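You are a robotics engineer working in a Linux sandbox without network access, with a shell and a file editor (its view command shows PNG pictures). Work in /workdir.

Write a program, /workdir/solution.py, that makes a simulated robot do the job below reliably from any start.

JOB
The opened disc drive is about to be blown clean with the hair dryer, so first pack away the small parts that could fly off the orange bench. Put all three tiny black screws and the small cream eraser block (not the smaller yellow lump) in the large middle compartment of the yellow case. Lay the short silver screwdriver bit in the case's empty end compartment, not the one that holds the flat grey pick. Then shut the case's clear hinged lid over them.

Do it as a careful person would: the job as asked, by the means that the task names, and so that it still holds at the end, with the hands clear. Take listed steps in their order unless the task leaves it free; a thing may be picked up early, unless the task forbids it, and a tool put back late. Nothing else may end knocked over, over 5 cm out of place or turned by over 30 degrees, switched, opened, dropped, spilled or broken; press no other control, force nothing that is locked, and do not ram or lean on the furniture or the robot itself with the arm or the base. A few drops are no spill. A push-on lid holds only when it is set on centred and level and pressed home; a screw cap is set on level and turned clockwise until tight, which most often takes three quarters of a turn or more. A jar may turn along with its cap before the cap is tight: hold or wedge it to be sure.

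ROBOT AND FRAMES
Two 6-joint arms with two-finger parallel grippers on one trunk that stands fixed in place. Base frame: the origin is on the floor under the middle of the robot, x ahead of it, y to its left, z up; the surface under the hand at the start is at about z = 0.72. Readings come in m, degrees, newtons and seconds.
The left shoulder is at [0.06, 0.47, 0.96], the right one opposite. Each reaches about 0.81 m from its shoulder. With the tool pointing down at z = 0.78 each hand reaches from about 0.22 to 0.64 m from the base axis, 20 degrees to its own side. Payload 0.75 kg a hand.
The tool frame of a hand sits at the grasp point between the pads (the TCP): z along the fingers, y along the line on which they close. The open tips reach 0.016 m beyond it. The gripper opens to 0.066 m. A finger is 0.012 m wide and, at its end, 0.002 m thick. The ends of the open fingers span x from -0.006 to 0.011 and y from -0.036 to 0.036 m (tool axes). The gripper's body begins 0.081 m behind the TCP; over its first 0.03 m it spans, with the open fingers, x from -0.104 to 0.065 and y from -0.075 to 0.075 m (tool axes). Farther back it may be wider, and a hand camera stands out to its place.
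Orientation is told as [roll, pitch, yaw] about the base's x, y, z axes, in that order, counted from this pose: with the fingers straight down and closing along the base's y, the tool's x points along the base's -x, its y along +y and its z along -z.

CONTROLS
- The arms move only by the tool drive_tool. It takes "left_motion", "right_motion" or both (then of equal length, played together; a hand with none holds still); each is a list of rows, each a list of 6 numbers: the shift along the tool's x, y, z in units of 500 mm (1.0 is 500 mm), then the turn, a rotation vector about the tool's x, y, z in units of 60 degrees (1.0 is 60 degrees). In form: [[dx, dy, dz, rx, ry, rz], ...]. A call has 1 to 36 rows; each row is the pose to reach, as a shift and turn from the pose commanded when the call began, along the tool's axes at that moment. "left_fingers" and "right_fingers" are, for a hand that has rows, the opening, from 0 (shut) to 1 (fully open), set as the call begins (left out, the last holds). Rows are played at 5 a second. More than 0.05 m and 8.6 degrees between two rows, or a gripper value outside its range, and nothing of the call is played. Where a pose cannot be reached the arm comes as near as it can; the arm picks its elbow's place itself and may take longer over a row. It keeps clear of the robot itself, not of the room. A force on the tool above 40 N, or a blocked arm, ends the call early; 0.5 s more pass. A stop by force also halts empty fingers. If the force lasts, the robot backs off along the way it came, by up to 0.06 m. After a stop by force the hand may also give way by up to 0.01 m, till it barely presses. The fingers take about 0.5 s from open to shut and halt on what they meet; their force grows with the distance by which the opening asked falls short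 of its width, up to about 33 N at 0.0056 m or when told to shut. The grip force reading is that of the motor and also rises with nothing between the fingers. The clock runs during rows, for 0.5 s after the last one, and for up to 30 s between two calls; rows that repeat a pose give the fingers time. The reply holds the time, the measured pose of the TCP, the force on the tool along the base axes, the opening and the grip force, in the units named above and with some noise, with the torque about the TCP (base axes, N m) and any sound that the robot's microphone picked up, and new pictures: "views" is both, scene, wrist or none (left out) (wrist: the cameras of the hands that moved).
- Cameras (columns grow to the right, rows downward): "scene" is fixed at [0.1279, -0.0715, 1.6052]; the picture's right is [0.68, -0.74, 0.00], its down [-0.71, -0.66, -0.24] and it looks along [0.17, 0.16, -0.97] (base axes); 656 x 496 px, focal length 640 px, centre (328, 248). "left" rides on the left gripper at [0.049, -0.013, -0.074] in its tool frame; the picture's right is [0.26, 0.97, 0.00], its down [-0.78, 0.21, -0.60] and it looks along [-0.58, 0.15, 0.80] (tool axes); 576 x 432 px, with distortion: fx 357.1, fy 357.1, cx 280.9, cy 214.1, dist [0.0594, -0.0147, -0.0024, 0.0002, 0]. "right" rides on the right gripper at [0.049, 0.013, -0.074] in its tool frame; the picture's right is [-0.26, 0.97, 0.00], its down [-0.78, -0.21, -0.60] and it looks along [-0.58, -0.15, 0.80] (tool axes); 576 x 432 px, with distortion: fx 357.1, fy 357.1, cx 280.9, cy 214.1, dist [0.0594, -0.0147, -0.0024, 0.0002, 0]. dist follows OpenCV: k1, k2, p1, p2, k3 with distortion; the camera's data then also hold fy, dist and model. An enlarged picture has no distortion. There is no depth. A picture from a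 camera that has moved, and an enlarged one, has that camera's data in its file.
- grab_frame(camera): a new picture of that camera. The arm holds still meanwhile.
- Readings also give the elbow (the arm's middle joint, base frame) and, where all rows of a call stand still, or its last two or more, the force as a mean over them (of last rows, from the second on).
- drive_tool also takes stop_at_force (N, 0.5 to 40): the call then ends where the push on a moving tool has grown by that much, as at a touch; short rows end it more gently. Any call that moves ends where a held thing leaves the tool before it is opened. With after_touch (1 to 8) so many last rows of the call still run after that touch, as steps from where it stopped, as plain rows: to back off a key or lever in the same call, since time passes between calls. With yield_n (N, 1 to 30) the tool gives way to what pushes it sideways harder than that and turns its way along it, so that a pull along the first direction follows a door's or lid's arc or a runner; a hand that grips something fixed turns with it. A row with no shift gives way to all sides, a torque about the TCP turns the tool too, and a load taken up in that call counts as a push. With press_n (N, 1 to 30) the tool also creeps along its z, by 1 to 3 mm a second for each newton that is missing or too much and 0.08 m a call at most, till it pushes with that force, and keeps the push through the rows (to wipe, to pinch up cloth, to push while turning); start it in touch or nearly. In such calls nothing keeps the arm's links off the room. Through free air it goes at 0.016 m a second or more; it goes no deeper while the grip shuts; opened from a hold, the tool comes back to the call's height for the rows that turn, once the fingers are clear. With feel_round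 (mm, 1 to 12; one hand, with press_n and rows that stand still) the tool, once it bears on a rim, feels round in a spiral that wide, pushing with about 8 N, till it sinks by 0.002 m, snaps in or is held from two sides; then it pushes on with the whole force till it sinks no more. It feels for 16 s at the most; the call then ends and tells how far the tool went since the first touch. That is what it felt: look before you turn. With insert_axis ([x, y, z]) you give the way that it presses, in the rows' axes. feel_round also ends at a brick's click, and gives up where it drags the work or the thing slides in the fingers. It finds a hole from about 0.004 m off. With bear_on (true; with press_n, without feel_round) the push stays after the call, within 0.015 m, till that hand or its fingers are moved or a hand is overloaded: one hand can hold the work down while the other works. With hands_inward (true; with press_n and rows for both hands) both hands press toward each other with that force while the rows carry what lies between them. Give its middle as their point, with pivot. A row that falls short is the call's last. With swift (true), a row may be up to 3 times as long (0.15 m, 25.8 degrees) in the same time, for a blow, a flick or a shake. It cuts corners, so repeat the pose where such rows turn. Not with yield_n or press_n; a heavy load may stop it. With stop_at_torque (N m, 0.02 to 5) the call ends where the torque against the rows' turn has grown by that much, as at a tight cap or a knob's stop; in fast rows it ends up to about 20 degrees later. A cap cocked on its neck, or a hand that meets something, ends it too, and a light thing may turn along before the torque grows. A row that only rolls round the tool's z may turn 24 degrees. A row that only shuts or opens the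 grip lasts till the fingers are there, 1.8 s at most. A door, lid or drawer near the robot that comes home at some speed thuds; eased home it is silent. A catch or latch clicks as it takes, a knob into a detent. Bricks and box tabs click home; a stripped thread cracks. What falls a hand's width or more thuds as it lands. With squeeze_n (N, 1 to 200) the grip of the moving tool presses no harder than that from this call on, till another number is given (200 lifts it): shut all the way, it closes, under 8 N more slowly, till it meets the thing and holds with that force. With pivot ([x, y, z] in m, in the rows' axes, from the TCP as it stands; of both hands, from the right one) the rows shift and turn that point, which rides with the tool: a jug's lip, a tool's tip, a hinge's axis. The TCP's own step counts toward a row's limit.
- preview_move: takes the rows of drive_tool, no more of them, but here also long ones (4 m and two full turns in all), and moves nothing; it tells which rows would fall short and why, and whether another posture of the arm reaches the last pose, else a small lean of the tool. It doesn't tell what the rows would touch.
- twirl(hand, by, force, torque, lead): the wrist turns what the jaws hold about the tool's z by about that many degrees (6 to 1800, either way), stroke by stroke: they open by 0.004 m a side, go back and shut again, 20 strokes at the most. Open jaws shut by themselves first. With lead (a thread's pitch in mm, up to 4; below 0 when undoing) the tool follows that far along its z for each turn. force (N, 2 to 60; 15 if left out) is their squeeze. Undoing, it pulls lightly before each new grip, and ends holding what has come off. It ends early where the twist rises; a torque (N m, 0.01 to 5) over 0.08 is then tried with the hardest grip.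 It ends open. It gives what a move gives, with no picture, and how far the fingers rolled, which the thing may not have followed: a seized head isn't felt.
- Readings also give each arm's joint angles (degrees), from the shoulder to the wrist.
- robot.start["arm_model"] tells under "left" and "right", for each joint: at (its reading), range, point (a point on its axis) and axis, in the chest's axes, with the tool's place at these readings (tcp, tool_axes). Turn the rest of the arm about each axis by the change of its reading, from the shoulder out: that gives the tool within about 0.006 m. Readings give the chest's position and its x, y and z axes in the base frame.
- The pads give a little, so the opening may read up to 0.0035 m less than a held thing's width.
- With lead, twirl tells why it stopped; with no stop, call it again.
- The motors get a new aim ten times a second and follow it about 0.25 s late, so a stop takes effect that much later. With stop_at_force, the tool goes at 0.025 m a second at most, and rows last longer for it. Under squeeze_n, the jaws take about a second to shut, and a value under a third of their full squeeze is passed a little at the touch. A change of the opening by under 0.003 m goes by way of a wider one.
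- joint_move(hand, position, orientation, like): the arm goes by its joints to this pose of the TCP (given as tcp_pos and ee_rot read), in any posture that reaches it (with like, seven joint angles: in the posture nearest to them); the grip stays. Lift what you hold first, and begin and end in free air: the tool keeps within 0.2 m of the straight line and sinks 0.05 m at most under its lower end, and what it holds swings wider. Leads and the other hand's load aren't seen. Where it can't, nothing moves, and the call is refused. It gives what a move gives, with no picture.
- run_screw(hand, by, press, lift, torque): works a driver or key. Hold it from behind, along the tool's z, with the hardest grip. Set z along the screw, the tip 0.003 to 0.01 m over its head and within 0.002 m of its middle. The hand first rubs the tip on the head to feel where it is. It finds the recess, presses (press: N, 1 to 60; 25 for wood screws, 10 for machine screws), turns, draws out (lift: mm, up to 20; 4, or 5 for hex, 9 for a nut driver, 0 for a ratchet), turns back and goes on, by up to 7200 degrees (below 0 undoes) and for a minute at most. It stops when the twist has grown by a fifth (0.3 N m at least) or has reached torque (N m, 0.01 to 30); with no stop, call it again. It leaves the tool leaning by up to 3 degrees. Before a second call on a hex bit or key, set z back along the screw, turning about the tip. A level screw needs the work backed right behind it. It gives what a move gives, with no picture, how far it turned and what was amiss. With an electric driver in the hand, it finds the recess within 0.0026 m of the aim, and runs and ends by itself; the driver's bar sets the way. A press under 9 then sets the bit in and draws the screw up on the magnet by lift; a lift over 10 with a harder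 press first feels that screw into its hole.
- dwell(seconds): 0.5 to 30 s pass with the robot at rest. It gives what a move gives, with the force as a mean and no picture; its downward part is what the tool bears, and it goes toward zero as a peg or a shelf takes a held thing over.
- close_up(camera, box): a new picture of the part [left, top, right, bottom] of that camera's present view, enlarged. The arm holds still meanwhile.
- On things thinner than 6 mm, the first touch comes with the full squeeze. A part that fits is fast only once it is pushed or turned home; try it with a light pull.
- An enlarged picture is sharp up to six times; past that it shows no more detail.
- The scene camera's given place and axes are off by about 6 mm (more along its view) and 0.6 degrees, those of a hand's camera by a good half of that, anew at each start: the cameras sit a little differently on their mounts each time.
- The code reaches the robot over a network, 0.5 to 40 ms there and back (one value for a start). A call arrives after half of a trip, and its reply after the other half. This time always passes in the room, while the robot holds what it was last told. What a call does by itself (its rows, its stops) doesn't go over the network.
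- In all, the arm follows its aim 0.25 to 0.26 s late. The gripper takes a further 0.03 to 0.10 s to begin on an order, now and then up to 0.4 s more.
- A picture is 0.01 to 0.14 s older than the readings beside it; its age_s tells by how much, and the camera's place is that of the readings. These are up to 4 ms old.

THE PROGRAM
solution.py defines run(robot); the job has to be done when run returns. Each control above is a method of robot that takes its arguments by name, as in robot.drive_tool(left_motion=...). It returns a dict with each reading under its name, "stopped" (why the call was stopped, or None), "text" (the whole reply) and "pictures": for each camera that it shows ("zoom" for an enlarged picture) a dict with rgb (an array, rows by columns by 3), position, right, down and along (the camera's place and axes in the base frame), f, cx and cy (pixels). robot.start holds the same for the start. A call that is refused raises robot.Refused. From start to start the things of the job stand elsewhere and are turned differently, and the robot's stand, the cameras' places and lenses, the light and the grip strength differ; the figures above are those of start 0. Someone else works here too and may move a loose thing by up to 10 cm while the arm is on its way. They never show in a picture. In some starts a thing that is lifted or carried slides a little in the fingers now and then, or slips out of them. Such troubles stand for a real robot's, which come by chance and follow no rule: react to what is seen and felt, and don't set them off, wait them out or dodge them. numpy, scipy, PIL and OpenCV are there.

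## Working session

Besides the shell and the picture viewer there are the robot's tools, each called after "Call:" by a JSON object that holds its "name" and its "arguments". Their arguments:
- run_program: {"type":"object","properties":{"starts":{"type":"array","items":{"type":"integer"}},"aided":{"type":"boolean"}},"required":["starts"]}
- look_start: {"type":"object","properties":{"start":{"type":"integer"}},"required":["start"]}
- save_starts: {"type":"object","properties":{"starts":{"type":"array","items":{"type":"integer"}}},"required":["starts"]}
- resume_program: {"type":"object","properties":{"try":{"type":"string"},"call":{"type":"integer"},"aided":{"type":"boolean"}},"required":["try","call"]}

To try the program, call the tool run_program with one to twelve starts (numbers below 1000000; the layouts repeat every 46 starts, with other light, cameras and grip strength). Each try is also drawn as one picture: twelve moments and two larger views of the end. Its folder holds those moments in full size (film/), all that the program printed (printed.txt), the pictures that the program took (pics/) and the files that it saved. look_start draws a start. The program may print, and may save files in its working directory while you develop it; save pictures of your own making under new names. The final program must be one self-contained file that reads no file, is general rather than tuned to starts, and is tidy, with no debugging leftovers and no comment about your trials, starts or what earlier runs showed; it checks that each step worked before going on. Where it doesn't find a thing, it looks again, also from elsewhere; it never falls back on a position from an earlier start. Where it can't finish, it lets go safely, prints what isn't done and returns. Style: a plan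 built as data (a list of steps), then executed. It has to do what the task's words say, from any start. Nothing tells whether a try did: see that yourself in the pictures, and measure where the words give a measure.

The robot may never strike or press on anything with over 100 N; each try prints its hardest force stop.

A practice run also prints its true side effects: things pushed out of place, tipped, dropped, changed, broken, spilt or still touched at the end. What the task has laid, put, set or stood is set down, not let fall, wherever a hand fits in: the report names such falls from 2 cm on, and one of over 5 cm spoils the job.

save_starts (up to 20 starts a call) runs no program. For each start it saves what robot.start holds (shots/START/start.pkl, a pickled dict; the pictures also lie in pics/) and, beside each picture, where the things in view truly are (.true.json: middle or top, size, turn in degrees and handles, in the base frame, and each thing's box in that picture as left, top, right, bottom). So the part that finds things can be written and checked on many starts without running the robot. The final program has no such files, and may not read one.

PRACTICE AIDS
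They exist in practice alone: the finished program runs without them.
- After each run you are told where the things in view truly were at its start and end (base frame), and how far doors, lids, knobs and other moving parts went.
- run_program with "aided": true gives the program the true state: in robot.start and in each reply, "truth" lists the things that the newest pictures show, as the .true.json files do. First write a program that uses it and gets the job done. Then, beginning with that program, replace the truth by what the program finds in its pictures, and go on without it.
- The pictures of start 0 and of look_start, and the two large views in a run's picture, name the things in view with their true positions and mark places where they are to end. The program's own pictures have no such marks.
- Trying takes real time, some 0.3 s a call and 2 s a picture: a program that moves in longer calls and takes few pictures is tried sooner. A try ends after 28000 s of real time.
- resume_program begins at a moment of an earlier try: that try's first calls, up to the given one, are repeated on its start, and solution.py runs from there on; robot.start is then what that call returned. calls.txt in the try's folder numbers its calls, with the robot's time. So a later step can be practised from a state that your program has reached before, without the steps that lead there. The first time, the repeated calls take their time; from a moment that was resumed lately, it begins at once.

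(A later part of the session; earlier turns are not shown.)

```bash
cd /workdir; cat parts/10_base.py parts/20_case.py parts/30_parts.py
```

```text
"""Pack the screws, the eraser and the bit into the yellow case and shut its lid.

The scene camera maps the bench. Each arm calibrates its joints and its camera
on the rim of the case, and every grasp and release is then aimed with the hand
camera. The steps of the job are listed in PLAN at the end of the file.
"""
import itertools
from collections import Counter
from contextlib import suppress
from dataclasses import dataclass, replace
from typing import Callable

import cv2
import numpy as np
from scipy import ndimage
from scipy.optimize import least_squares
from scipy.spatial.transform import Rotation

MM = 0.001
DEG = np.pi / 180
BENCH_Z = 0.72
UP = np.array([0.0, 0.0, 1.0])


class Trouble(Exception):
    """A step did not work."""


# ---------------------------------------------------------------- geometry

def pose(position=(0, 0, 0), rotation=np.eye(3)):
    position = np.asarray(position, float)
    frames = np.zeros(np.broadcast_shapes(position.shape[:-1], rotation.shape[:-2]) + (4, 4))
    frames[..., :3, :3], frames[..., :3, 3], frames[..., 3, 3] = rotation, position, 1
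    return frames


def turn(axis, angle):
    """Rotation matrices about the x (0), y (1) or z (2) axis."""
    a, b = (axis + 1) % 3, (axis + 2) % 3
    matrix = np.zeros(np.shape(angle) + (3, 3))
    matrix[..., axis, axis] = 1
    matrix[..., a, a] = matrix[..., b, b] = np.cos(angle)
    matrix[..., b, a], matrix[..., a, b] = np.sin(angle), -np.sin(angle)
    return matrix


def nudge(six):
    """The pose made of a shift and a rotation vector."""
    return pose(six[:3], cv2.Rodrigues(np.asarray(six[3:], float))[0])


def invert(frame):
    return np.linalg.inv(frame)


def carry(frame, points):
    """Points given in a frame, in the frame's parent."""
    return np.asarray(points) @ frame[:3, :3].T + frame[:3, 3]


def shifted(frame, shift):
    return pose(frame[..., :3, 3] + shift, frame[..., :3, :3])


def on_bench(xy, yaw=0.0):
    return pose([xy[0], xy[1], BENCH_Z], turn(2, yaw))


def yaw_of(frame):
    return np.arctan2(frame[1, 0], frame[0, 0])


def norm(vectors):
    return np.linalg.norm(vectors, axis=-1)


def unit(vectors):
    return vectors / norm(vectors)[..., None]


def wrap(angle, period=2 * np.pi):
    return (angle + period / 2) % period - period / 2


def square_round(centre, half):
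    return centre + np.array(list(itertools.product((-half, half), (-half, half), (0,))))


def plane_grid(half_x, half_y, step, z):
    """Points of a level plane; columns run along x and rows along y."""
    x, y = np.meshgrid(*(np.arange(-round(h / step), round(h / step) + 1) * step for h in (half_x, half_y)))
    return np.stack([x, y, np.full_like(x, z)], axis=-1)


# ---------------------------------------------------------------- the hand's shape (tool frame)

FULL_GAP = 66 * MM
# Any smaller opening is taken as an order to shut.
LEAST_GAP = 1.35 * MM
TIP = np.array([3, 0, 16]) * MM
# Sections of a finger in mm: z, least x, greatest x, inner and outer face beyond half the gap.
FINGER_SECTIONS = np.array([[16, -2.5, 8.5, 0, 1.5], [-20, -16, 18, 3, 19], [-35, -22, 24, 5, 25],
                            [-48, -27, 32, 6, 28], [-78, -18, 24, 7, 28]]) * MM
# Corners of the rail, the hand camera, the camera bracket and the wrist.
HAND_BLOCKS = np.array([[[-20, -75, -105], [24, 75, -79]], [[24, -26, -97], [65, 26, -73]],
                        [[-112, -25, -140], [-35, 25, -98]], [[-36, -36, -220], [36, 36, -105]]]) * MM


def finger_section(z):
    return [np.interp(-z, -FINGER_SECTIONS[:, 0], column) for column in FINGER_SECTIONS.T[1:]]


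def finger_points(gap, side):
    heights = TIP[2] - np.array([0, 3, 6, 9, 12, 15, 18, 23, 29, 36, 43, 51, 58, 64, 72, 80, 88]) * MM
    low, high, inner, outer = finger_section(heights)
    lines = [*itertools.product((low, high), (inner, outer)), ((low + high) / 2, outer)]
    return np.vstack([np.c_[x, side * (gap / 2 + y), heights] for x, y in lines])


def block_points(corners, spacing):
    """Points along the edges of a box."""
    axes = [np.linspace(a, b, 2 + int((b - a) / spacing)) for a, b in zip(*corners)]
    points = np.array(list(itertools.product(*axes)))
    return points[((points == corners[0]) | (points == corners[1])).sum(axis=1) >= 2]


def block_distance(points, corners):
    beyond = np.maximum(corners[0] - points, points - corners[1])
    return norm(np.maximum(beyond, 0)) + np.minimum(beyond.max(axis=-1), 0)


BODY_POINTS = np.vstack([block_points(block, 16 * MM) for block in HAND_BLOCKS])


def hand_points(gap):
    return np.vstack([finger_points(gap, 1), finger_points(gap, -1), BODY_POINTS])


def hand_distance(points, gap):
    """How far points lie from the hand; the fingers and the space between them count as one solid."""
    low, high, _, outer = finger_section(points[..., 2])
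    corners = [(low, -gap / 2 - outer, FINGER_SECTIONS[-1, 0]), (high, gap / 2 + outer, TIP[2])]
    fingers = [np.stack(np.broadcast_arrays(*corner), axis=-1) for corner in corners]
    return np.min([block_distance(points, block) for block in (fingers, *HAND_BLOCKS)], axis=0)


def tip_of(frames):
    return frames[..., :3, :3] @ TIP + frames[..., :3, 3]


def pose_for_tip(tip, rotation):
    return pose(tip - rotation @ TIP, rotation)


# ---------------------------------------------------------------- pictures

def camera_of(picture):
    axes = np.array([picture["right"], picture["down"], picture["along"]]).T
    return pose(picture["position"], Rotation.from_matrix(axes).as_matrix())


class View:
    """A picture without distortion and the place of its camera."""

    def __init__(self, picture, camera):
        self.rgb = np.asarray(picture["rgb"], np.float32)
        self.focal, self.centre = picture["f"], np.array([picture["cx"], picture["cy"]])
        self.camera = camera
        self.clear = np.ones(self.rgb.shape[:2], np.uint8)

    def project(self, points):
        local = carry(invert(self.camera), points)
        return local[..., :2] / np.maximum(local[..., 2:], MM) * self.focal + self.centre

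    def rays(self, pixels):
        """Directions of pixels in the camera's own frame."""
        flat = (np.asarray(pixels, float) - self.centre) / self.focal
        return np.concatenate([flat, np.ones_like(flat[..., :1])], axis=-1)

    def ground(self, pixels, z):
        return hit_level(self.camera, self.rays(pixels), z)

    def pixel_size(self, point):
        return carry(invert(self.camera), point)[2] / self.focal

    def sample(self, points):
        """Colours at a grid of points, and which of the points are in clear view."""
        pixels = np.clip(self.project(points), -99, 9999).astype(np.float32)
        return (cv2.remap(self.rgb, pixels, None, cv2.INTER_LINEAR, borderMode=cv2.BORDER_REPLICATE),
                cv2.remap(self.clear, pixels, None, cv2.INTER_NEAREST) > 0)

    def hide_fingers(self, tool, gap):
        for side in (1, -1):
            sections = finger_points(gap, side).reshape(5, -1, 3)
            for k in range(sections.shape[1] - 1):
                pixels = self.project(carry(tool, sections[:, k:k + 2].reshape(-1, 3)))
                cv2.fillConvexPoly(self.clear, cv2.convexHull(pixels.astype(np.int32)), 0)


def hit_level(camera, rays, z):
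    """Where rays of a camera meet the level plane at height z."""
    directions = rays @ camera[:3, :3].T
    return camera[:3, 3] + directions * (z - camera[2, 3]) / np.minimum(directions[..., 2:], -1e-3)


def zoom_box(view, points, least=0):
    """The part of a whole view that holds the points, in the view's own proportions."""
    size = np.array(view.rgb.shape[1::-1])
    pixels = np.clip(view.project(points), 0, size)
    low, high = pixels.min(axis=0), pixels.max(axis=0)
    span = size * np.clip(((high - low) / size).max(), max(least, 1 / 6), 1)
    corner = np.clip((low + high - span) / 2, 0, size - span)
    return [int(v) for v in np.r_[corner, corner + span]]


def channels(rgb, blur):
    return cv2.split(cv2.GaussianBlur(rgb, (0, 0), blur))


def is_yellow(red, green, blue):
    return (green - blue > 0.52 * (red - blue)) & (red - blue > 0.5 * red) & (red > 60) & (green < 1.1 * red)


# ---------------------------------------------------------------- the case
# Its frame lies on the bench under its middle: x runs from the empty end to the
# end with the pick, and y from the hinge to the front.

RIM = 18 * MM
FLOOR = 3 * MM
DIVIDERS = np.array([-35.5, 23.5]) * MM
HINGE = np.array([0, -41, 17]) * MM
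LID_BLOCK = np.array([[-57, 0, -2], [57, 80, 3]]) * MM
LID_EDGES = np.array([[x, y, 1] for x in (-56, 56) for y in range(10, 76, 2)]
                     + [[x, 77, 1] for x in range(-56, 57, 2)]) * MM
CASE_CORNERS = np.array(list(itertools.product((-67, 67), (-43, 39), (0, 18)))) * MM
# Edges of the rim in mm: the axis across the edge, its place on that axis, the
# side on which the bright rim lies, and its extent.
RIM_EDGES = [(0, -66.7, 1, -34, 35), (0, -57.1, -1, -32, 30), (0, 57.1, 1, -32, 30), (0, 66.7, -1, -34, 35),
             (1, 39.0, -1, -62, 62), (1, 32.9, 1, -54, 54), (1, -34.9, -1, -54, 54),
             (1, -38.5, 1, -63, -52), (1, -38.5, 1, 50, 62)]


def rim_pieces():
    """Short pieces of the rim's edges: middles, directions toward the bright side, half extents."""
    pieces = []
    for axis, place, side, start, end in RIM_EDGES:
        across, along = np.eye(3)[axis], np.eye(3)[1 - axis]
        cuts = np.linspace(start, end, round((end - start) / 10) + 1)
        pieces += [((across * place + along * (a + b) / 2) * MM + UP * RIM, across * side, along * (b - a) / 2 * MM)
                   for a, b in zip(cuts, cuts[1:])]
    return [np.array(column) for column in zip(*pieces)]


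RIM_MIDDLES, RIM_NORMALS, RIM_SPANS = rim_pieces()


def brightness(rgb):
    return np.log(rgb[..., 1] + 12)


def search_rim(view, case, reach, turns, scales):
    """Coarse search round a guess: rays of the rim's pieces where its pattern matches best."""
    half = reach + 90 * MM
    rgb, clear = view.sample(carry(case, plane_grid(half, half, MM, RIM)))
    level = cv2.GaussianBlur(brightness(rgb), (0, 0), 1.2)
    usable = ndimage.binary_erosion(clear, iterations=3)
    slope_y, slope_x = (slope * usable for slope in np.gradient(level))
    middle, span = round(half / MM), round(reach / MM)
    best_score, best = -np.inf, None
    for angle in turns:
        rotation = turn(2, angle)
        slopes = [np.tanh(8 * (slope_x * rotation[0, k] + slope_y * rotation[1, k])) for k in (0, 1)]
        for scale in scales:
            middles = (RIM_MIDDLES * [scale, scale, 1]) @ rotation.T
            score = np.zeros((2 * span + 1, 2 * span + 1))
            for (column, row), normal in zip(np.rint(middles[:, :2] / MM).astype(int) + middle, RIM_NORMALS):
                axis = int(normal[1] != 0)
                score += normal[axis] * slopes[axis][row - span:row + span + 1, column - span:column + span + 1]
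            if score.max() > best_score:
                row, column = np.unravel_index(score.argmax(), score.shape)
                best_score, best = score.max(), middles + np.array([column - span, row - span, 0]) * MM
    return np.arange(len(best)), view.rays(view.project(carry(case, best)))


def trace_rim(view, case, gate):
    """Fine search: the rim's pieces that show within the gate of their expected places, and their rays."""
    offsets = np.arange(-gate - 1.5 * MM, gate + 1.5 * MM, 0.1 * MM)
    points = (RIM_MIDDLES[:, None, None] + RIM_SPANS[:, None, None] * np.linspace(-1, 1, 9)[:, None, None]
              + RIM_NORMALS[:, None, None] * offsets[:, None])
    rgb, clear = view.sample(carry(case, points.reshape(-1, len(offsets), 3)))
    slopes = ndimage.gaussian_filter1d(brightness(rgb), 3, axis=1, order=1).reshape(points.shape[:3]) * 10
    slopes = np.median(slopes, axis=1)
    peaks = (slopes == ndimage.maximum_filter1d(slopes, 7, axis=1)) & (np.abs(offsets) <= gate)
    scores = np.minimum(slopes, 0.3) * peaks * np.exp(-0.7 * (offsets / gate) ** 2)
    pieces = np.flatnonzero((scores.max(axis=1) > 0.06) & clear.reshape(len(points), -1).all(axis=1))
    found = RIM_MIDDLES + RIM_NORMALS * offsets[scores.argmax(axis=1), None]
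    return pieces, view.rays(view.project(carry(case, found[pieces])))


def rim_misses(camera, case, pieces, rays):
    """By how many mm the rays pass their pieces of the rim."""
    hits = hit_level(invert(case) @ camera, rays, RIM)
    return ((hits - RIM_MIDDLES[pieces]) * RIM_NORMALS[pieces]).sum(axis=1) / MM


def robust_fit(misses, start, spread, scale):
    """Parameters that make the misses small and stay within about their spread of zero."""
    def residuals(x):
        raw = misses(x * spread) / scale
        return np.r_[raw / (1 + raw ** 2 / 2) ** 0.4, x]
    return least_squares(residuals, start / spread, method="lm", max_nfev=30 * len(start)).x * spread


def fit_case(view, guess, spread, reach, turns, scales=(1.0,)):
    return refine_case(view, guess, spread, search_rim(view, guess, reach, turns, scales))


def refine_case(view, guess, spread, seen):
    """The case's pose near a guess, and the pieces of the rim that bear it out."""
    change = np.zeros(6)
    for scale, gate in ((1.0, 2.5 * MM), (0.6, 1.5 * MM), (0.35, MM), (0.3, MM)):
        change = robust_fit(lambda x: rim_misses(view.camera, guess @ nudge(x), *seen), change, spread, scale)
        seen = trace_rim(view, guess @ nudge(change), gate)
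    case = guess @ nudge(change)
    return case, seen[0][np.abs(rim_misses(view.camera, case, *seen)) < 0.6]


def spot_case(view):
    """Rough pose of the case from its colour and size; it may be half a turn off."""
    grid = plane_grid(0.3, 0.45, 2 * MM, BENCH_Z + RIM) + [0.45, 0, 0]
    rgb, clear = view.sample(grid)
    mask = (is_yellow(*channels(rgb, 0.6)) & clear).astype(np.uint8)
    mask = cv2.morphologyEx(mask, cv2.MORPH_CLOSE, np.ones((5, 5), np.uint8))
    found = []
    for outline in cv2.findContours(mask, cv2.RETR_EXTERNAL, cv2.CHAIN_APPROX_NONE)[0]:
        centre, length, width, yaw = bounding_rectangle(grid[outline[:, 0, 1], outline[:, 0, 0]])
        misfit = abs(length - 134 * MM) + abs(width - 82 * MM)
        if misfit < 35 * MM:
            found.append((misfit, on_bench(centre, yaw)))
    return min(found, key=lambda entry: entry[0])[1] if found else None


def inside_match(view, case):
    """How plainly the row of ribs and the dividers show where they belong; this tells the case's ends apart."""
    def strip(x, y, z, half_y):
        return view.sample(carry(case, plane_grid(3 * MM, half_y, 0.25 * MM, z) + [x, y, 0]))[0]

    red, green, _ = strip(-12.5 * MM, 18 * MM, 6 * MM, 9 * MM).mean(axis=1).T
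    stripes = 100 * np.median(np.abs(ndimage.gaussian_filter1d(green / (red + 1), 2, order=1)))
    profiles = [np.median(brightness(strip(x, 0, 15 * MM, 28 * MM)), axis=0) for x in DIVIDERS]
    return stripes + sum(ndimage.white_tophat(profile, 13)[8:-8].max() for profile in profiles)


def bounding_rectangle(points):
    """Middle, length, width and direction of the smallest rectangle round points seen from above."""
    centre, sides, angle = cv2.minAreaRect((points[:, :2] / MM).astype(np.float32))
    return np.array(centre) * MM, max(sides) * MM, min(sides) * MM, (angle + 90 * (sides[0] < sides[1])) * DEG


def lid_frame(case, angle):
    return case @ pose(HINGE, turn(0, angle))


def lid_corners(case, *angles):
    return np.vstack([carry(lid_frame(case, angle), block_points(LID_BLOCK, 1)) for angle in angles])


def measure_lid(view, case):
    """The angle at which the pale edges of the clear lid show best."""
    cells = MM / view.pixel_size(case[:3, 3])
    _, green, blue = channels(view.rgb, 0.4 * cells)
    pale = np.maximum(blue - green / 2, 0)
    lines = ndimage.maximum_filter(ndimage.white_tophat(pale, round(5 * cells)), round(2 * cells))
    angles = np.arange(181) * DEG
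    pixels = np.array([view.project(carry(lid_frame(case, angle), LID_EDGES)) for angle in angles])
    strength = ndimage.map_coordinates(lines, [pixels[..., 1], pixels[..., 0]], order=1)
    return angles[np.tanh(strength / 15).mean(axis=1).argmax()]


# ---------------------------------------------------------------- the small parts

PART_HEIGHT = 7 * MM
EMPTY_END, MIDDLE = 0, 1
# The head and the shank of a screw: radius, start and end.
SCREW_SECTIONS = np.array([[2.25, 0, 1.2], [1.15, 1.2, 6.4]]) * MM


@dataclass(frozen=True)
class Kind:
    """A kind of part, with its compartment and a spot for each piece (x and y in mm, turn in degrees)."""
    name: str
    length: float
    width: float
    squeeze: float
    compartment: int
    spots: tuple


SCREW = Kind("screw", 4.5 * MM, 4.5 * MM, 14, MIDDLE, ((10, 19, 0), (0, 19, 0), (10, -18, 0)))
ERASER = Kind("eraser", 26 * MM, 12 * MM, 14, MIDDLE, ((-12, -19, 0),))
BIT = Kind("bit", 40 * MM, 7 * MM, 18, EMPTY_END, ((-45.7, -1, 90),))


@dataclass(eq=False)
class Part:
    kind: Kind
    centre: np.ndarray
    yaw: float
    in_case: bool
    doubt: float
    upright: bool
    packed: bool = False

    def matches(self, other, leeway=4 * MM):
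        return self.kind is other.kind and norm(self.centre - other.centre) < self.kind.length / 2 + leeway


class Patch:
    """The orange bench or the case's yellow floor, drawn from above out of one or more views."""

    def __init__(self, views, frame, half_x, half_y, step, in_case=False):
        self.step, self.in_case = step, in_case
        self.grid = carry(frame, plane_grid(half_x, half_y, step, PART_HEIGHT / 2 + FLOOR * in_case))
        rgb, self.clear = views[0].sample(self.grid)
        for view in views[1:]:
            more, clear = view.sample(self.grid)
            rgb[clear] = more[clear]
            self.clear |= clear
        self.red, green, blue = channels(rgb, 0.35 * MM / step)
        weak = blue if in_case else green
        self.tint = (self.red - weak) / (self.red + weak + 50)
        # The bare bench looks paler where it gleams.
        self.bare = (self.tint > np.interp(self.red, (170, 230), (0.18, 0.1))) & (blue < 1.12 * green + 3)
        self.yellow = is_yellow(self.red, green, blue)
        # A very slanting view draws the outlines of the parts out.
        sight = views[0].camera[:3, 3] - frame[:3, 3]
        self.smear = PART_HEIGHT * max(norm(sight[:2]) / sight[2] - 0.8, 0)

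    def morph(self, image, operation, size):
        cells = round(size / self.step) | 1
        return cv2.morphologyEx(image.astype(np.float32), operation, np.ones((cells, cells), np.uint8))

    def surface_tint(self, size):
        return 0.6 if self.in_case else self.morph(self.tint, cv2.MORPH_CLOSE, size)

    def bare_share(self, cells, distance):
        """How much of a ring round a blob is bare bench."""
        reach = round(distance / self.step)
        window = tuple(slice(max(index.min() - reach, 0), index.max() + reach + 1) for index in cells)
        hull = cv2.convexHull(np.c_[cells[1] - window[1].start, cells[0] - window[0].start].astype(np.int32))
        away = ndimage.distance_transform_edt(cv2.fillConvexPoly(np.ones_like(self.red[window], np.uint8), hull, 0))
        ring = (np.rint(away) == reach) & self.clear[window]
        return self.bare[window][ring].sum() / max(ring.sum(), 1)

    def blobs(self, mask):
        """Cells and bounding rectangles of the small blobs of a mask that are wholly in view and lie apart."""
        labels, _ = ndimage.label(mask | ~self.clear, np.ones((3, 3)))
        for cells in ndimage.value_indices(labels, ignore_value=0).values():
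            if (5 * MM ** 2 < len(cells[0]) * self.step ** 2 < 700 * MM ** 2 and self.clear[cells].all()
                    and (self.in_case or self.bare_share(cells, 3 * MM) > 0.75)):
                xy, length, width, yaw = bounding_rectangle(self.grid[cells])
                yield cells, xy, length + self.step, width + self.step, yaw

    def part(self, kind, cells, xy, yaw, doubt):
        clutter = 1 if self.in_case else 1 - self.bare_share(cells, 12 * MM)
        return Part(kind, np.r_[xy, self.grid[0, 0, 2]], yaw, self.in_case, doubt + clutter, kind is SCREW)

    def screws(self):
        shade = self.red / np.maximum(self.morph(self.red, cv2.MORPH_CLOSE, 10 * MM), 1)
        dark, darkest = (0.52, 0.3) if self.in_case else (0.72, 0.38)
        tinted = 0.63 if self.in_case else np.maximum(1.25 - shade, 0.63)
        black = (shade < dark) & (self.tint < tinted * self.surface_tint(10 * MM))
        for cells, xy, length, width, yaw in self.blobs(black):
            if length < 14 * MM + self.smear and 1.8 * MM < width < 8 * MM and shade[cells].min() < darkest:
                yield self.part(SCREW, cells, xy, yaw, shade[cells].min())

    def pale_parts(self):
        surface = self.surface_tint(25 * MM)
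        broad = self.morph(~self.bare, cv2.MORPH_OPEN, 24 * MM) > 0
        for share in (0.5, 0.3, 0.15) if self.in_case else (0.5,):
            for cells, xy, length, width, yaw in self.blobs((self.tint < np.maximum(share * surface, 0.08)) & ~broad):
                fill = np.sum(~self.yellow[cells] | self.in_case) * self.step ** 2 / (length * width)
                if 22 * MM < length < 35 * MM + self.smear and 10 * MM < width < 22 * MM + self.smear and fill > 0.7:
                    yield self.part(ERASER, cells, xy, yaw, abs(length / ERASER.length - 1))
                if 25 * MM < length < 47 * MM + self.smear and 2.5 * MM < width < 10 * MM + self.smear and fill > 0.35:
                    yield self.part(BIT, cells, xy, yaw, abs(length / BIT.length - 1))

    def parts(self):
        found = [*self.screws(), *self.pale_parts()]
        return [part for k, part in enumerate(found) if not any(part.matches(other, 2 * MM) for other in found[:k])]


def parts_beside(patch, view, case, lid_angle):
    """The parts on the bench; an edge of the clear lid looks like the bit and is left out."""
    edges = view.ground(view.project(carry(lid_frame(case, lid_angle), LID_EDGES)), patch.grid[0, 0, 2])
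    return [part for part in patch.parts()
            if part.doubt < 0.75 and block_distance(carry(invert(case), part.centre), CASE_CORNERS[[0, -1]]) > 0
            and not (part.kind is BIT and np.sum(norm(edges - part.centre) < 6 * MM))]


def parts_inside(view, case):
    """The parts that lie in their compartments, and screws that lie in another one."""
    parts = Patch([view], case, 57 * MM, 34 * MM, 0.25 * MM, in_case=True).parts()
    for part in parts:
        part.packed = np.searchsorted(DIVIDERS, carry(invert(case), part.centre)[0]) == part.kind.compartment
    return [part for part in parts if part.packed or part.kind is SCREW]


def screw_shape(upright, yaw):
    """Points round the head and round the shank of a screw that stands on its head or lies on its side."""
    ring = turn(2, np.arange(0, 360, 30) * DEG)[:, 0]
    shape = np.array([np.vstack([ring * radius + UP * z for z in ends]) for radius, *ends in SCREW_SECTIONS])
    if not upright:
        shape = (shape - UP * 1.5 * MM) @ (turn(2, yaw) @ turn(1, 100 * DEG)).T
    return shape - UP * (shape[..., 2].min() + PART_HEIGHT / 2)


def fit_screw(view, screw):
    """The screw in the posture and at the place in which its outline suits a close view best, and how well.

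    One that lies with its shank toward the camera looks as if it stood, so its known posture is favoured.
    """
    patch = Patch([view], on_bench(screw.centre), 14 * MM, 14 * MM, 0.125 * MM, screw.in_case)
    grey, dark = (values / np.percentile(values, 70) for values in (patch.tint, patch.red))
    black = np.clip(np.maximum(1.6 - 2 * grey, 2.4 - 6 * dark), 0, 1) * patch.clear
    half, fits = round(10 * MM / patch.step), []
    for upright, yaw in [(True, screw.yaw)] + [(False, yaw) for yaw in np.arange(0, 360, 10) * DEG]:
        outline = np.zeros((2 * half + 1, 2 * half + 1), np.float32)
        for points in view.ground(view.project(screw.centre + screw_shape(upright, yaw)), screw.centre[2]):
            cells = np.rint((points - screw.centre)[:, :2] / patch.step + half).astype(np.int32)
            cv2.fillConvexPoly(outline, cv2.convexHull(cells), 1)
        scores = cv2.matchTemplate(black.astype(np.float32), outline, cv2.TM_CCOEFF_NORMED)
        _, score, _, (column, row) = cv2.minMaxLoc(scores)
        fits.append((replace(screw, centre=patch.grid[row + half, column + half], yaw=yaw, upright=upright), score))
    return max(fits, key=lambda fit: fit[1] + (0.02 if screw.upright else -0.1) * fit[0].upright)
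```

```bash
cd /workdir; cat parts/40_room.py parts/50_arm.py
```

```text
# ---------------------------------------------------------------- what the hand must keep clear of

# Walls, dividers and ribs of the case.
CASE_BLOCKS = np.array([[[-66.7, -38.5, 0], [-57.1, 39, 18]], [[57.1, -38.5, 0], [66.7, 39, 18]],
                        [[-66.7, 32.9, 0], [66.7, 39, 18]], [[-66.7, -44, 0], [66.7, -34.9, 18]],
                        [[-36.5, -35, 0], [-34.5, 33, 15]], [[22.5, -35, 0], [24.5, 33, 15]],
                        [[-17, -7, 0], [-8, 28, 6]], [[0, -6, 0], [15.5, 8, 6]]]) * MM
# The plate that carries the robot's arms.
TRUNK_BLOCK = np.array([[-0.3, -0.7, 0.0], [0.18, 0.7, 0.835]])


class Room:
    """The case, its lid and a map of all else on the bench: narrow things count as low, broad ones as tall."""

    def __init__(self, case, lid_angle, patch, view):
        self.case, self.lid_angle = case, lid_angle
        self.origin, self.step = patch.grid[0, 0, :2], patch.step
        self.low = patch.morph((patch.tint < 0.12) & patch.clear, cv2.MORPH_OPEN, 1.5 * MM).astype(np.uint8)
        for outline in (carry(case, CASE_CORNERS), carry(lid_frame(case, lid_angle), block_points(LID_BLOCK, 1))):
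            self.erase(view.ground(view.project(outline), BENCH_Z))
        self.tall = patch.morph(self.low, cv2.MORPH_OPEN, 22 * MM).astype(np.uint8)
        self.measure()

    def cells(self, points):
        return np.rint((points[..., :2] - self.origin) / self.step).astype(np.int32)

    def erase(self, points):
        hull = cv2.convexHull(self.cells(points))
        cv2.fillConvexPoly(self.low, hull, 0)
        cv2.polylines(self.low, [hull], True, 0, round(7 * MM / self.step))

    def measure(self):
        self.layers = [(height, (cv2.distanceTransform(1 - mask, cv2.DIST_L2, 3)
                                 - cv2.distanceTransform(mask, cv2.DIST_L2, 3)) * self.step)
                       for height, mask in ((9 * MM, self.low), (55 * MM, self.tall))]

    def is_built_up(self, point):
        column, row = self.cells(point)
        return self.tall[row, column] > 0

    def take_out(self, part):
        corners = np.array(list(itertools.product((-0.5, 0.5), (-0.5, 0.5), (0,))))
        self.erase(carry(on_bench(part.centre, part.yaw), corners * [part.kind.length, part.kind.width, 0]))
        self.measure()

    def clearance(self, frames, gap):
        """The free space round the hand in each of its poses; that round its body counts for less."""
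        shape = hand_points(gap)
        points = shape @ np.swapaxes(frames[..., :3, :3], -1, -2) + frames[..., None, :3, 3]
        free = np.where(shape[:, 2] < -10 * MM, points[..., 2] - BENCH_Z - 3 * MM, 1.0)
        near = points[..., 2] < TRUNK_BLOCK[1, 2] + 30 * MM
        points = points[near]
        spaces = [free[near], block_distance(points, TRUNK_BLOCK) - 12 * MM]
        in_case = carry(invert(self.case), points)
        spaces += [block_distance(in_case, block) for block in CASE_BLOCKS]
        lid = lid_frame(self.case, self.lid_angle)
        spaces.append(block_distance(carry(invert(lid), points), LID_BLOCK) - 2 * MM)
        column, row = np.clip(self.cells(points), 0, np.array(self.low.shape[::-1]) - 1).T
        spaces += [np.maximum(distance[row, column], points[:, 2] - BENCH_Z - height) + MM
                   for height, distance in self.layers]
        free[near] = np.min(spaces, axis=0)
        free *= np.where(shape[:, 2] < -70 * MM, 0.6, 1)
        # The thin lid could also reach in between the hand's points.
        edges = (carry(lid, LID_EDGES[::2]) - frames[..., None, :3, 3]) @ frames[..., :3, :3]
        return np.minimum(free.min(axis=-1), hand_distance(edges, gap).min(axis=-1) - 3 * MM)


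# ---------------------------------------------------------------- the arms

UPPER_ARM = np.array([0.06, 0.0, 0.3])
FOREARM = 0.3
HAND_LENGTH = 0.2
MOVING_JOINTS = [0, 1, 3, 4, 5, 6]
DOWN = np.diag([-1.0, 1.0, -1.0])
FRICTION = np.array([0.13, 1.05, 0.25, 0.06, 0.05, 0.05]) * DEG
# Likely errors of the six joint readings, of the camera's mount and of the shoulder's place.
ERROR_SPREAD = np.r_[np.array([1.5, 0.5, 0.5, 3.5, 3.5, 3.5]) * DEG, np.array([3, 3, 6]) * MM, [0.35 * DEG] * 3,
                     np.array([12, 12, 0.3]) * MM]


def forward(joints):
    """Poses of the tool about the shoulder."""
    waist, shoulder, elbow, roll, bend, spin = np.moveaxis(joints, -1, 0)
    upper = turn(2, waist) @ turn(1, shoulder)
    fore = upper @ turn(1, elbow)
    hand = fore @ turn(2, roll) @ turn(1, bend) @ turn(2, spin)
    return pose(upper @ UPPER_ARM + fore[..., 2] * FOREARM + hand[..., 2] * HAND_LENGTH, hand)


def inverse(frames):
    """Joint angles for poses about the shoulder; NaN where they lie too far off."""
    wrist = frames[..., :3, 3] - frames[..., :3, 2] * HAND_LENGTH
    length, slant = norm(UPPER_ARM), np.arctan2(UPPER_ARM[0], UPPER_ARM[2])
    cosine = (norm(wrist) ** 2 - length ** 2 - FOREARM ** 2) / (2 * length * FOREARM)
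    fold = np.arccos(np.where(np.abs(cosine) <= 1, cosine, np.nan))
    waist = np.arctan2(wrist[..., 1], wrist[..., 0])
    shoulder = (np.arctan2(norm(wrist[..., :2]), wrist[..., 2]) - slant
                - np.arctan2(FOREARM * np.sin(fold), length + FOREARM * np.cos(fold)))
    hand = turn(1, -shoulder - fold - slant) @ turn(2, -waist) @ frames[..., :3, :3]
    return np.stack([waist, shoulder, fold + slant, np.arctan2(hand[..., 1, 2], hand[..., 0, 2]),
                     np.arccos(np.clip(hand[..., 2, 2], -1, 1)), np.arctan2(hand[..., 2, 1], -hand[..., 2, 0])], -1)


def row_between(start, frames):
    """Rows of drive_tool that lead from one pose to others."""
    change = invert(start) @ frames
    return np.c_[change[:, :3, 3] / 0.5, Rotation.from_matrix(change[:, :3, :3]).as_rotvec() / (60 * DEG)]


def lag(joints, ways):
    """How far the joints trail their aims when they turn these ways; the shoulder's lag grows with the reach."""
    frame, lags = forward(joints), ways * FRICTION
    reach = norm(frame[:2, 3] - frame[:2, 2] * HAND_LENGTH)
    lags[1] += (1.3 * lags[1] - 3.2 * DEG) * (reach - 0.43)
    return lags


class Link:
    """The robot, its latest readings and the number of clicks that it has heard."""

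    def __init__(self, robot):
        self.robot, self.readings, self.clicks = robot, robot.start, 0

    def call(self, control, **arguments):
        try:
            reply = getattr(self.robot, control)(**arguments)
        except self.robot.Refused as refusal:
            raise Trouble(f"{control} was refused: {refusal}") from refusal
        if "left_tcp_pos" in reply:
            self.readings = reply
        self.clicks += "click" in str(reply.get("heard"))
        return reply

    def picture(self, camera, box=None):
        if box is None:
            return self.call("grab_frame", camera=camera)["pictures"][camera]
        return self.call("close_up", camera=camera, box=box)["pictures"]["zoom"]


class Arm:
    """One arm, with the errors of its readings and the lag of its joints taken out."""

    def __init__(self, link, side):
        self.link, self.side = link, side
        start = link.robot.start
        model = start["arm_model"][side]
        self.shoulder = np.array(model["point"][1]) + start["chest position"]
        self.limits = np.array(model["range"])[MOVING_JOINTS].T * DEG + [[4 * DEG], [-3 * DEG]]
        self.limits[0, [2, 4]] = 28 * DEG, 15 * DEG
        self.lens = start["pictures"][side]
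        self.mount = invert(self.read_pose()) @ camera_of(self.lens)
        self.errors = np.zeros(len(ERROR_SPREAD))
        self.aim, self.gap = self.joints(), self.read("finger_gap")
        self.lead, self.ways = np.zeros(6), np.zeros(6)

    def read(self, name):
        return self.link.readings[f"{self.side}_{name}"]

    def read_pose(self):
        rotation = Rotation.from_euler("xyz", self.read("ee_rot"), degrees=True).as_matrix()
        return pose(self.read("tcp_pos"), rotation @ DOWN)

    def joints(self):
        return inverse(shifted(self.read_pose(), -self.shoulder))

    def tool_at(self, joints, errors=None):
        errors = self.errors if errors is None else errors
        return shifted(forward(joints + errors[:6]), self.shoulder + errors[12:])

    def camera_at(self, joints, errors):
        return self.tool_at(joints, errors) @ self.mount @ nudge(errors[6:12])

    def tool(self):
        return self.tool_at(self.joints())

    def tip(self):
        return tip_of(self.tool())

    def joints_for(self, frames):
        return wrap(inverse(shifted(frames, -self.shoulder - self.errors[12:])) - self.errors[:6])

    def slack(self, frames):
        """How far each pose keeps the joints from their limits; below zero where it is out of reach."""
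        joints = self.joints_for(frames)
        return np.nan_to_num(np.minimum(joints - self.limits[0], self.limits[1] - joints).min(axis=-1), nan=-1.0)

    def look(self, points):
        """A close picture of the points, and the joint angles at which it was taken."""
        whole = View(self.lens, self.camera_at(self.joints(), self.errors))
        picture = self.link.picture(self.side, zoom_box(whole, points))
        joints = inverse(shifted(camera_of(picture) @ invert(self.mount), -self.shoulder))
        view = View(picture, self.camera_at(joints, self.errors))
        view.hide_fingers(self.tool_at(joints), self.read("finger_gap"))
        return view, joints

    def path(self, stations, pace):
        """Poses that take the fingertips in straight lines through the stations, one pace apart."""
        frames, previous = [], self.tool()
        for station in stations:
            first, last = self.joints_for(previous), self.joints_for(station)
            ends = tip_of(previous), tip_of(station)
            count = int(max(norm(ends[1] - ends[0]) / pace, np.abs(last - first).max() / (6 * DEG))) + 2
            rotations = self.tool_at(np.linspace(first, last, count))[:, :3, :3]
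            frames.append(pose_for_tip(np.linspace(*ends, count), rotations)[1:])
            previous = station
        return np.concatenate(frames)

    def drive(self, aims, gap=None, **options):
        """Send joint aims as rows, cutting steps that are too long for one row."""
        aims = np.vstack([self.aim, aims])
        steps = row_between(forward(aims[:-1]), forward(aims[1:]))
        cuts = np.maximum(norm(steps[:, :3]) / 0.09, norm(steps[:, 3:]) / 0.135).astype(int) + 2
        aims = np.vstack([np.linspace(a, b, count)[1:] for a, b, count in zip(aims, aims[1:], cuts)])
        if gap is not None:
            self.gap = gap
            options[f"{self.side}_fingers"] = float(np.clip(gap / FULL_GAP, 0, 1))
        for chunk in np.array_split(aims, -(-len(aims) // 36)):
            options[f"{self.side}_motion"] = row_between(forward(self.aim), forward(chunk)).tolist()
            reply = self.link.call("drive_tool", **options)
            self.aim = chunk[-1]
            if reply["stopped"] or "out of reach" in reply["text"]:
                self.aim, self.lead, self.ways = self.joints(), np.zeros(6), np.zeros(6)
                raise Trouble(f"the {self.side} arm stopped: {reply['stopped'] or 'out of reach'}")

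    def follow(self, path, gap=None, learning=0.4):
        """Move through joint positions, with each aim ahead by the lag that its joint will have."""
        previous, aims = self.joints(), []
        for joints in path:
            ways = np.where(np.abs(joints - previous) > FRICTION / 5, np.sign(joints - previous), self.ways)
            if ways[1] != self.ways[1]:
                aims.append(previous + self.lead + lag(previous, ways))
            aims.append(joints + self.lead + lag(joints, ways))
            self.ways, previous = ways, np.where((joints - previous) * ways > 0, joints, previous)
        self.drive(aims + aims[-1:] * min(len(aims), 3), gap)
        self.lead += learning * np.clip(path[-1] - self.joints(), -1.5 * DEG, 1.5 * DEG)

    def move(self, stations, pace=35 * MM, tolerance=6 * MM, gap=None):
        """Move through free air and correct what is missing at the end; the tolerance may differ by axis."""
        path = self.path(stations, pace)
        if self.slack(path).min() < -3.5 * DEG:
            raise Trouble(f"the {self.side} arm cannot reach there")
        self.follow(self.joints_for(path), gap)
        for leeway in np.array([0, 0, 0, 0.2, 0.5, 1, 2, 4]) * MM:
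            if norm((tip_of(path[-1]) - self.tip()) / (tolerance + leeway)) < 1:
                return
            self.follow(self.joints_for(path[-1:]))
        raise Trouble(f"the {self.side} arm does not get to its place")

    def glide(self, stations, pace):
        """Move slowly where the hand may touch something, without making up for what holds it back."""
        path = self.path(stations, pace)
        if self.slack(path).min() < -3.5 * DEG:
            raise Trouble(f"the {self.side} arm cannot reach there")
        self.follow(self.joints_for(path), learning=0)

    def feel_down(self, frame, depth, firmness=3.5 * MM):
        """Go down from a pose in small steps until the fingertips stay behind by that much."""
        for sink in np.arange(0, depth + MM, 3 * MM):
            self.glide([shifted(frame, -UP * sink)], 20 * MM)
            if self.tip()[2] > tip_of(frame)[2] - sink + firmness:
                break

    def set_fingers(self, gap, rows, pressing=False, **options):
        """Open or shut the fingers; unless the hand is to keep pressing, the joints rest within their friction."""
        aim = self.aim
        if not pressing:
            self.ways = np.zeros(6)
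            aim = self.joints() + self.lead + lag(self.joints(), self.ways)
        self.drive([aim] * rows, gap, **options)

    def nip(self, pressing):
        """Close lightly on a thin thing, which would take the full squeeze if the fingers were told to shut on it.

        Where they stop depends on how far they come, so several runs are tried until they feel the thing.
        """
        for gap in np.array([0, 12, 6, 17, 9, 13.5, 7.5, 18.5, 10.5]) * MM:
            if gap:
                self.set_fingers(gap, 2, pressing=True)
            self.set_fingers(LEAST_GAP, 3, pressing or gap > 0, squeeze_n=200)
            if self.read("finger_force") > 1:
                return True
            if self.read("finger_gap") < LEAST_GAP:
                break
        return False

    def let_go(self):
        """Open by the least step that the fingers take directly, without swinging wider first."""
        self.set_fingers(self.read("finger_gap") + 5 * MM, 4)

    def holds_something(self):
        return self.gap <= LEAST_GAP and self.read("finger_gap") > 0.5 * MM


@dataclass(eq=False)
class Shot:
    """A view of the case from a hand, the joint angles for it, and the pieces of the rim with their rays."""
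    view: View
    joints: np.ndarray
    seen: tuple

    def misses(self, arm, case, errors):
        return rim_misses(arm.camera_at(self.joints, errors), case, *self.seen)


def fit_errors(arm, case, shots, scale):
    arm.errors = robust_fit(lambda errors: np.concatenate([shot.misses(arm, case, errors) for shot in shots]),
                            arm.errors, ERROR_SPREAD, scale)


def refine_errors(arm, case, shots):
    """Trace the rim anew and fit again; returns how many shots bear the result out."""
    for gate, scale in ((2.5 * MM, 1.0), (1.5 * MM, 0.7)):
        for shot in shots:
            shot.view.camera = arm.camera_at(shot.joints, arm.errors)
            shot.seen = trace_rim(shot.view, case, gate)
        fit_errors(arm, case, shots, scale)
    return sum(np.sum(np.abs(shot.misses(arm, case, arm.errors)) < 1) > 25 for shot in shots)
```

```bash
cd /workdir; cat parts/60_grips.py
```

```text
# ---------------------------------------------------------------- choosing poses and routes

TRAVEL_HEIGHT = 135 * MM
CARRY_HEIGHT = 32 * MM
HOVER = 40 * MM
GRASP_ROOM = 11 * MM
RELEASE_ROOM = 3.5 * MM
# A standing screw is taken by its shank, this far over the bench: pinched at the rim of its flat head, it shoots off.
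SHANK_HOLD = 2.8 * MM


@dataclass(eq=False)
class Grip:
    """A way to hold a part: the angle from its length to the fingers' width, and the hand's lean.

    The surface is how much higher than expected the fingers have felt the bench.
    """
    arm: Arm
    part: Part
    across: float
    pitch: float
    roll: float
    surface: float = 0.0

    @property
    def width(self):
        crosswise = self.part.kind is ERASER and abs(np.cos(np.ravel(self.across)[0])) < 0.7
        return self.part.kind.length if crosswise else self.part.kind.width

    @property
    def rotation(self):
        return hand_rotation(self.part.yaw + self.across, self.pitch, self.roll)

    @property
    def height(self):
        """How far over the part's underside the fingers take it."""
        least = resting_height(self.rotation, self.width + GRASP_ROOM)
        over_head = SHANK_HOLD + 1.6 * MM * np.abs(np.sin(self.pitch))
        return np.maximum(least + 0.4 * MM, over_head) if self.part.upright else least

    def touching(self):
        """The pose in which the open fingers stand on the bench on both sides of the part."""
        return pose_round(self.part.centre, self.rotation, resting_height(self.rotation, self.width + GRASP_ROOM))

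    def holding(self):
        return pose_round(self.part.centre, self.rotation, self.height + self.surface)


def hand_rotation(yaw, pitch, roll):
    return turn(2, yaw) @ turn(0, roll) @ turn(1, pitch) @ DOWN


def leanings(yaws):
    """Yaw, pitch and roll of all hand orientations to try, and how awkward each is."""
    yaw, pitch, roll = (values.ravel() for values in
                        np.meshgrid(yaws, np.arange(-50, 41, 5) * DEG, np.arange(-20, 21, 5) * DEG))
    return yaw, pitch, roll, ((pitch - 3 * DEG) / (22 * DEG)) ** 2 + (roll / (9 * DEG)) ** 2


def backed_off(frames, distance):
    return shifted(frames, -frames[..., :3, 2] * np.asarray(distance)[..., None])


def raised(frames, height, along_tool=False):
    """The poses with the fingertips at least at that height over the bench."""
    rise = np.maximum(BENCH_Z + height - tip_of(frames)[..., 2], 0)
    return backed_off(frames, rise / -frames[..., 2, 2]) if along_tool else shifted(frames, UP * rise[..., None])


def bite_offset(rotation):
    """Where along the fingers' ends a part is taken: toward their lower corner."""
    return -5 * MM * rotation[..., 2, 0]


def resting_height(rotation, gap):
    """How far that place lies over the lowest corner of the fingers."""
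    return ((5.5 * MM - np.abs(bite_offset(rotation))) * np.abs(rotation[..., 2, 0])
            + (gap / 2 + MM) * np.abs(rotation[..., 2, 1]))


def pose_round(centre, rotation, height):
    """Poses with the fingers round a part, at a height over its underside."""
    bite = centre + np.multiply.outer(height - PART_HEIGHT / 2, UP)
    return pose_for_tip(bite - rotation[..., 0] * bite_offset(rotation)[..., None], rotation)


def pose_costs(arm, room, stations, gap, costs, wanted):
    """Costs of pose sequences with tight reach and tight room added; infinite where they fail or come too dear."""
    slack = arm.slack(stations).min(axis=0)
    elbow, spin = arm.joints_for(stations[0])[:, [2, 5]].T
    costs = costs + (45 * DEG / (elbow - 10 * DEG)) ** 2 + (spin / (160 * DEG)) ** 4
    costs = np.where(slack > 0, costs + 2 * np.maximum(1 - slack / (7 * DEG), 0) ** 2, np.inf)
    total = np.full(len(costs), np.inf)
    for batch in np.array_split(np.argsort(costs), len(costs) // 60 + 1):
        if not costs[batch[0]] < total.min() + 1:
            break
        free = room.clearance(stations[:, batch], gap).min(axis=0)
        tightness = 4 * np.maximum(1 - free / wanted, 0) ** 2 + 20 * (free < 0)
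        total[batch] = np.where(free > -wanted / 2, costs[batch] + tightness, np.inf)
    return total


def plan_releases(grip, room, spot):
    """Poses that lay a held part on a spot of the case's floor, best first, and their costs."""
    kind = grip.part.kind
    target = room.case @ pose([spot[0] * MM, spot[1] * MM, FLOOR + PART_HEIGHT / 2], turn(2, spot[2] * DEG))
    turns = np.arange(0, 360, 15 if kind is SCREW else 180) * DEG
    yaw, pitch, roll, costs = leanings(yaw_of(target) + grip.across + turns)
    tilt = np.hypot(pitch - grip.pitch, roll - grip.roll)
    costs = costs + (tilt / ((40 if kind is SCREW else 15) * DEG)) ** 2
    drops = np.arange(2, 14, 1.5)[:, None] * MM
    frames = pose_round(target[:3, 3], hand_rotation(yaw, pitch, roll), grip.height + drops).reshape(-1, 4, 4)
    costs = np.where(drops > np.sin(tilt) * kind.length / 2 + MM, costs + drops / (3 * MM), np.inf).ravel()
    stations = np.array([frames, raised(frames, CARRY_HEIGHT), raised(frames, TRAVEL_HEIGHT)])
    costs = pose_costs(grip.arm, room, stations, grip.width + RELEASE_ROOM, costs, 2 * MM)
    order = np.argsort(costs)[:np.isfinite(costs).sum()]
    return frames[order], costs[order]


def plan_grip(arms, room, part, spot, tried):
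    """The best grip with which one arm can both take the part and lay it on the spot."""
    options = []
    for arm, first in itertools.product(arms, (0, np.pi / 2) if part.kind is ERASER else (0,)):
        *angles, costs = leanings(first + np.arange(0, 360, 15 if part.kind is SCREW else 180) * DEG)
        grips = Grip(arm, part, *angles)
        frames = grips.touching()
        # Leaning toward its camera, the hand sees the part at a flat angle.
        costs = costs + (np.minimum(grips.pitch + 10 * DEG, 0) / (14 * DEG)) ** 2
        if part.kind is SCREW and not part.upright:
            costs = 2 * costs + 8 * np.sin(grips.across) ** 2
        for frame in tried:
            costs = costs + 3 * (frames[:, :3, 0] @ frame[:3, 0] > 0.7)
        stations = np.array([frames, backed_off(frames, 0.4 * HOVER), raised(frames, TRAVEL_HEIGHT, True)])
        costs = pose_costs(arm, room, stations, grips.width + GRASP_ROOM, costs, 5 * MM)
        costs += first / 3 + 4 * norm(part.centre - arm.shoulder)
        for k in np.argsort(costs)[:1 if part.kind is SCREW else 8]:
            if np.isfinite(costs[k]):
                grip = Grip(arm, part, *(angle[k] for angle in angles))
                options += [(costs[k] + cost, grip) for cost in plan_releases(grip, room, spot)[1][:1]]
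    if not options:
        raise Trouble(f"no arm can take the {part.kind.name} where it lies")
    return min(options, key=lambda option: option[0])[1]


def behind_lid(case, angle, rotations, distance):
    """Poses of the shut hand at a distance from the back of the lid, with the fingertips near its free edge."""
    lid, contact = lid_frame(case, angle), np.array([0, 62 * MM, 2 * MM + distance])
    points = (hand_points(0) - TIP) @ np.swapaxes(lid[:3, :3].T @ rotations, -1, -2)
    over_lid = (points[..., 1] + contact[1] < LID_BLOCK[1, 1]) & (np.abs(points[..., 0]) < LID_BLOCK[1, 0])
    overlap = np.where(over_lid, -points[..., 2], 0).max(axis=-1)
    return pose_for_tip(carry(lid, contact) + overlap[:, None] * lid[:3, 2], rotations)


def plan_lid_push(arms, room):
    """The arm that swings the lid shut most easily, and its poses from behind the lid down to the rim."""
    yaw, pitch, roll, costs = leanings(yaw_of(room.case) + np.arange(0, 360, 15) * DEG)
    rotations = hand_rotation(yaw, pitch, roll)
    arcs = np.array([behind_lid(room.case, room.lid_angle, rotations, 16 * MM)]
                    + [behind_lid(room.case, angle, rotations, 0) for angle in np.linspace(room.lid_angle, 0, 12)])
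    approach, pressed = np.array([arcs[0], raised(arcs[0], TRAVEL_HEIGHT)]), shifted(arcs[-1:], -UP * 15 * MM)
    costs = np.array([pose_costs(arm, room, approach, 0, np.where(
        arm.slack(np.vstack([arcs, pressed])).min(axis=0) > DEG, costs, np.inf), 6 * MM) for arm in arms])
    if not np.isfinite(costs.min()):
        raise Trouble("no arm can get behind the lid")
    side, best = np.unravel_index(costs.argmin(), costs.shape)
    return arms[side], arcs[:, best]


def choose_route(arm, room, routes, gap):
    """The first of the routes with ample room, or else the roomiest one; None if all are blocked."""
    best_spare, best = -np.inf, None
    for route in routes:
        if arm.slack(np.array(route)).min() < -3 * DEG:
            continue
        frames = arm.path(route, 8 * MM)
        if arm.slack(frames).min() < -3 * DEG:
            continue
        tips = tip_of(frames)
        from_start = norm(tips - arm.tip())
        free = room.clearance(frames, gap)
        spare = (free - np.minimum(np.minimum(from_start, norm(tips - tips[-1])) / 4, 9 * MM)).min()
        if spare >= 0:
            return route
        if spare > best_spare and (free[from_start > 20 * MM] > -MM).all():
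            best_spare, best = spare, route
    return best


def leaned_into_reach(arm, frame):
    """The pose, with the fingers pointing as far outward as the arm needs to get their tips there."""
    tip = tip_of(frame)
    axis = unit(np.cross(tip - arm.shoulder, UP))
    leans = Rotation.from_rotvec(np.arange(0, 31, 3)[:, None] * DEG * axis).as_matrix()
    frames = pose_for_tip(tip, leans @ frame[:3, :3])
    return frames[np.argmax(arm.slack(frames) > 2 * DEG)]


def high_routes(arm, goal):
    """Ways for an empty hand over everything on the bench: straight ones, then ones that follow the joints."""
    firsts, lasts = ([raised(frame, TRAVEL_HEIGHT, along) for along in (False, True)] for frame in (arm.tool(), goal))
    firsts.append(leaned_into_reach(arm, firsts[0]))
    for straight, first, last in itertools.product((True, False), firsts, lasts):
        between = np.linspace(arm.joints_for(first), arm.joints_for(last), 2 if straight else 4)[1:-1]
        yield [first, *raised(arm.tool_at(between), TRAVEL_HEIGHT), last, goal]


def low_routes(arm, case, goal):
    """Ways close over the bench and round the lid, so that a part that slips cannot fall far.

    Those that come in straight from the case's front go first, as they cross no other compartment.
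    """
    detours = [[]]
    for x, front, back in itertools.product((-160, -110, 100), (55, 10), (-120, -180)):
        corners = [(0, back), (x, back), (x, front)]
        detours += [corners[k:] for k in range(3) if corners[k:] not in detours]
    first, last = arm.joints(), arm.joints_for(goal)
    for entry in ([(carry(invert(case), tip_of(goal))[0] / MM, 55)], []):
        lines = [np.array([arm.tip(), *(carry(case, [x * MM, y * MM, CARRY_HEIGHT]) for x, y in detour + entry),
                           tip_of(goal)]) for detour in detours]
        for line in sorted(lines, key=lambda points: norm(np.diff(points, axis=0)).sum()):
            covered = np.cumsum(norm(np.diff(line[:-1], axis=0)))[:, None]
            turned = arm.tool_at(first + covered / covered[-1:] * (last - first))
            yield [leaned_into_reach(arm, frame) for frame in pose_for_tip(line[1:-1], turned[:, :3, :3])] + [goal]


def viewpoints(arm, target):
    """Poses from which the hand camera sees a point between the open fingers, and the ways toward the camera."""
    yaw, pitch, roll, _ = leanings(np.arange(0, 360, 15) * DEG)
    rotations = hand_rotation(yaw, pitch, roll)
    toward = -rotations @ arm.mount[:3, 2]
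    to_tip = rotations @ (TIP - arm.mount[:3, 3])
    distance = (BENCH_Z + TRAVEL_HEIGHT - target[2] - to_tip[:, 2]) / np.maximum(toward[:, 2], 0.1)
    frames = pose_for_tip(target + toward * distance[:, None] + to_tip, rotations)
    usable = ((toward[:, 2] > 0.68) & (arm.slack(frames) > 14 * DEG) & (np.hypot(pitch, roll) < 33 * DEG)
              & (tip_of(frames)[:, 0] > TRUNK_BLOCK[1, 0] + 60 * MM)
              & (np.abs(backed_off(frames, HAND_LENGTH)[:, 1, 3]) < 0.38))
    return frames[usable], toward[usable]


def spread_out(features, first, count):
    """Indices of rows that lie far from each other."""
    chosen = [first]
    while len(chosen) < count:
        chosen.append(int(np.min([norm(features - features[k]) for k in chosen], axis=0).argmax()))
    return chosen
```

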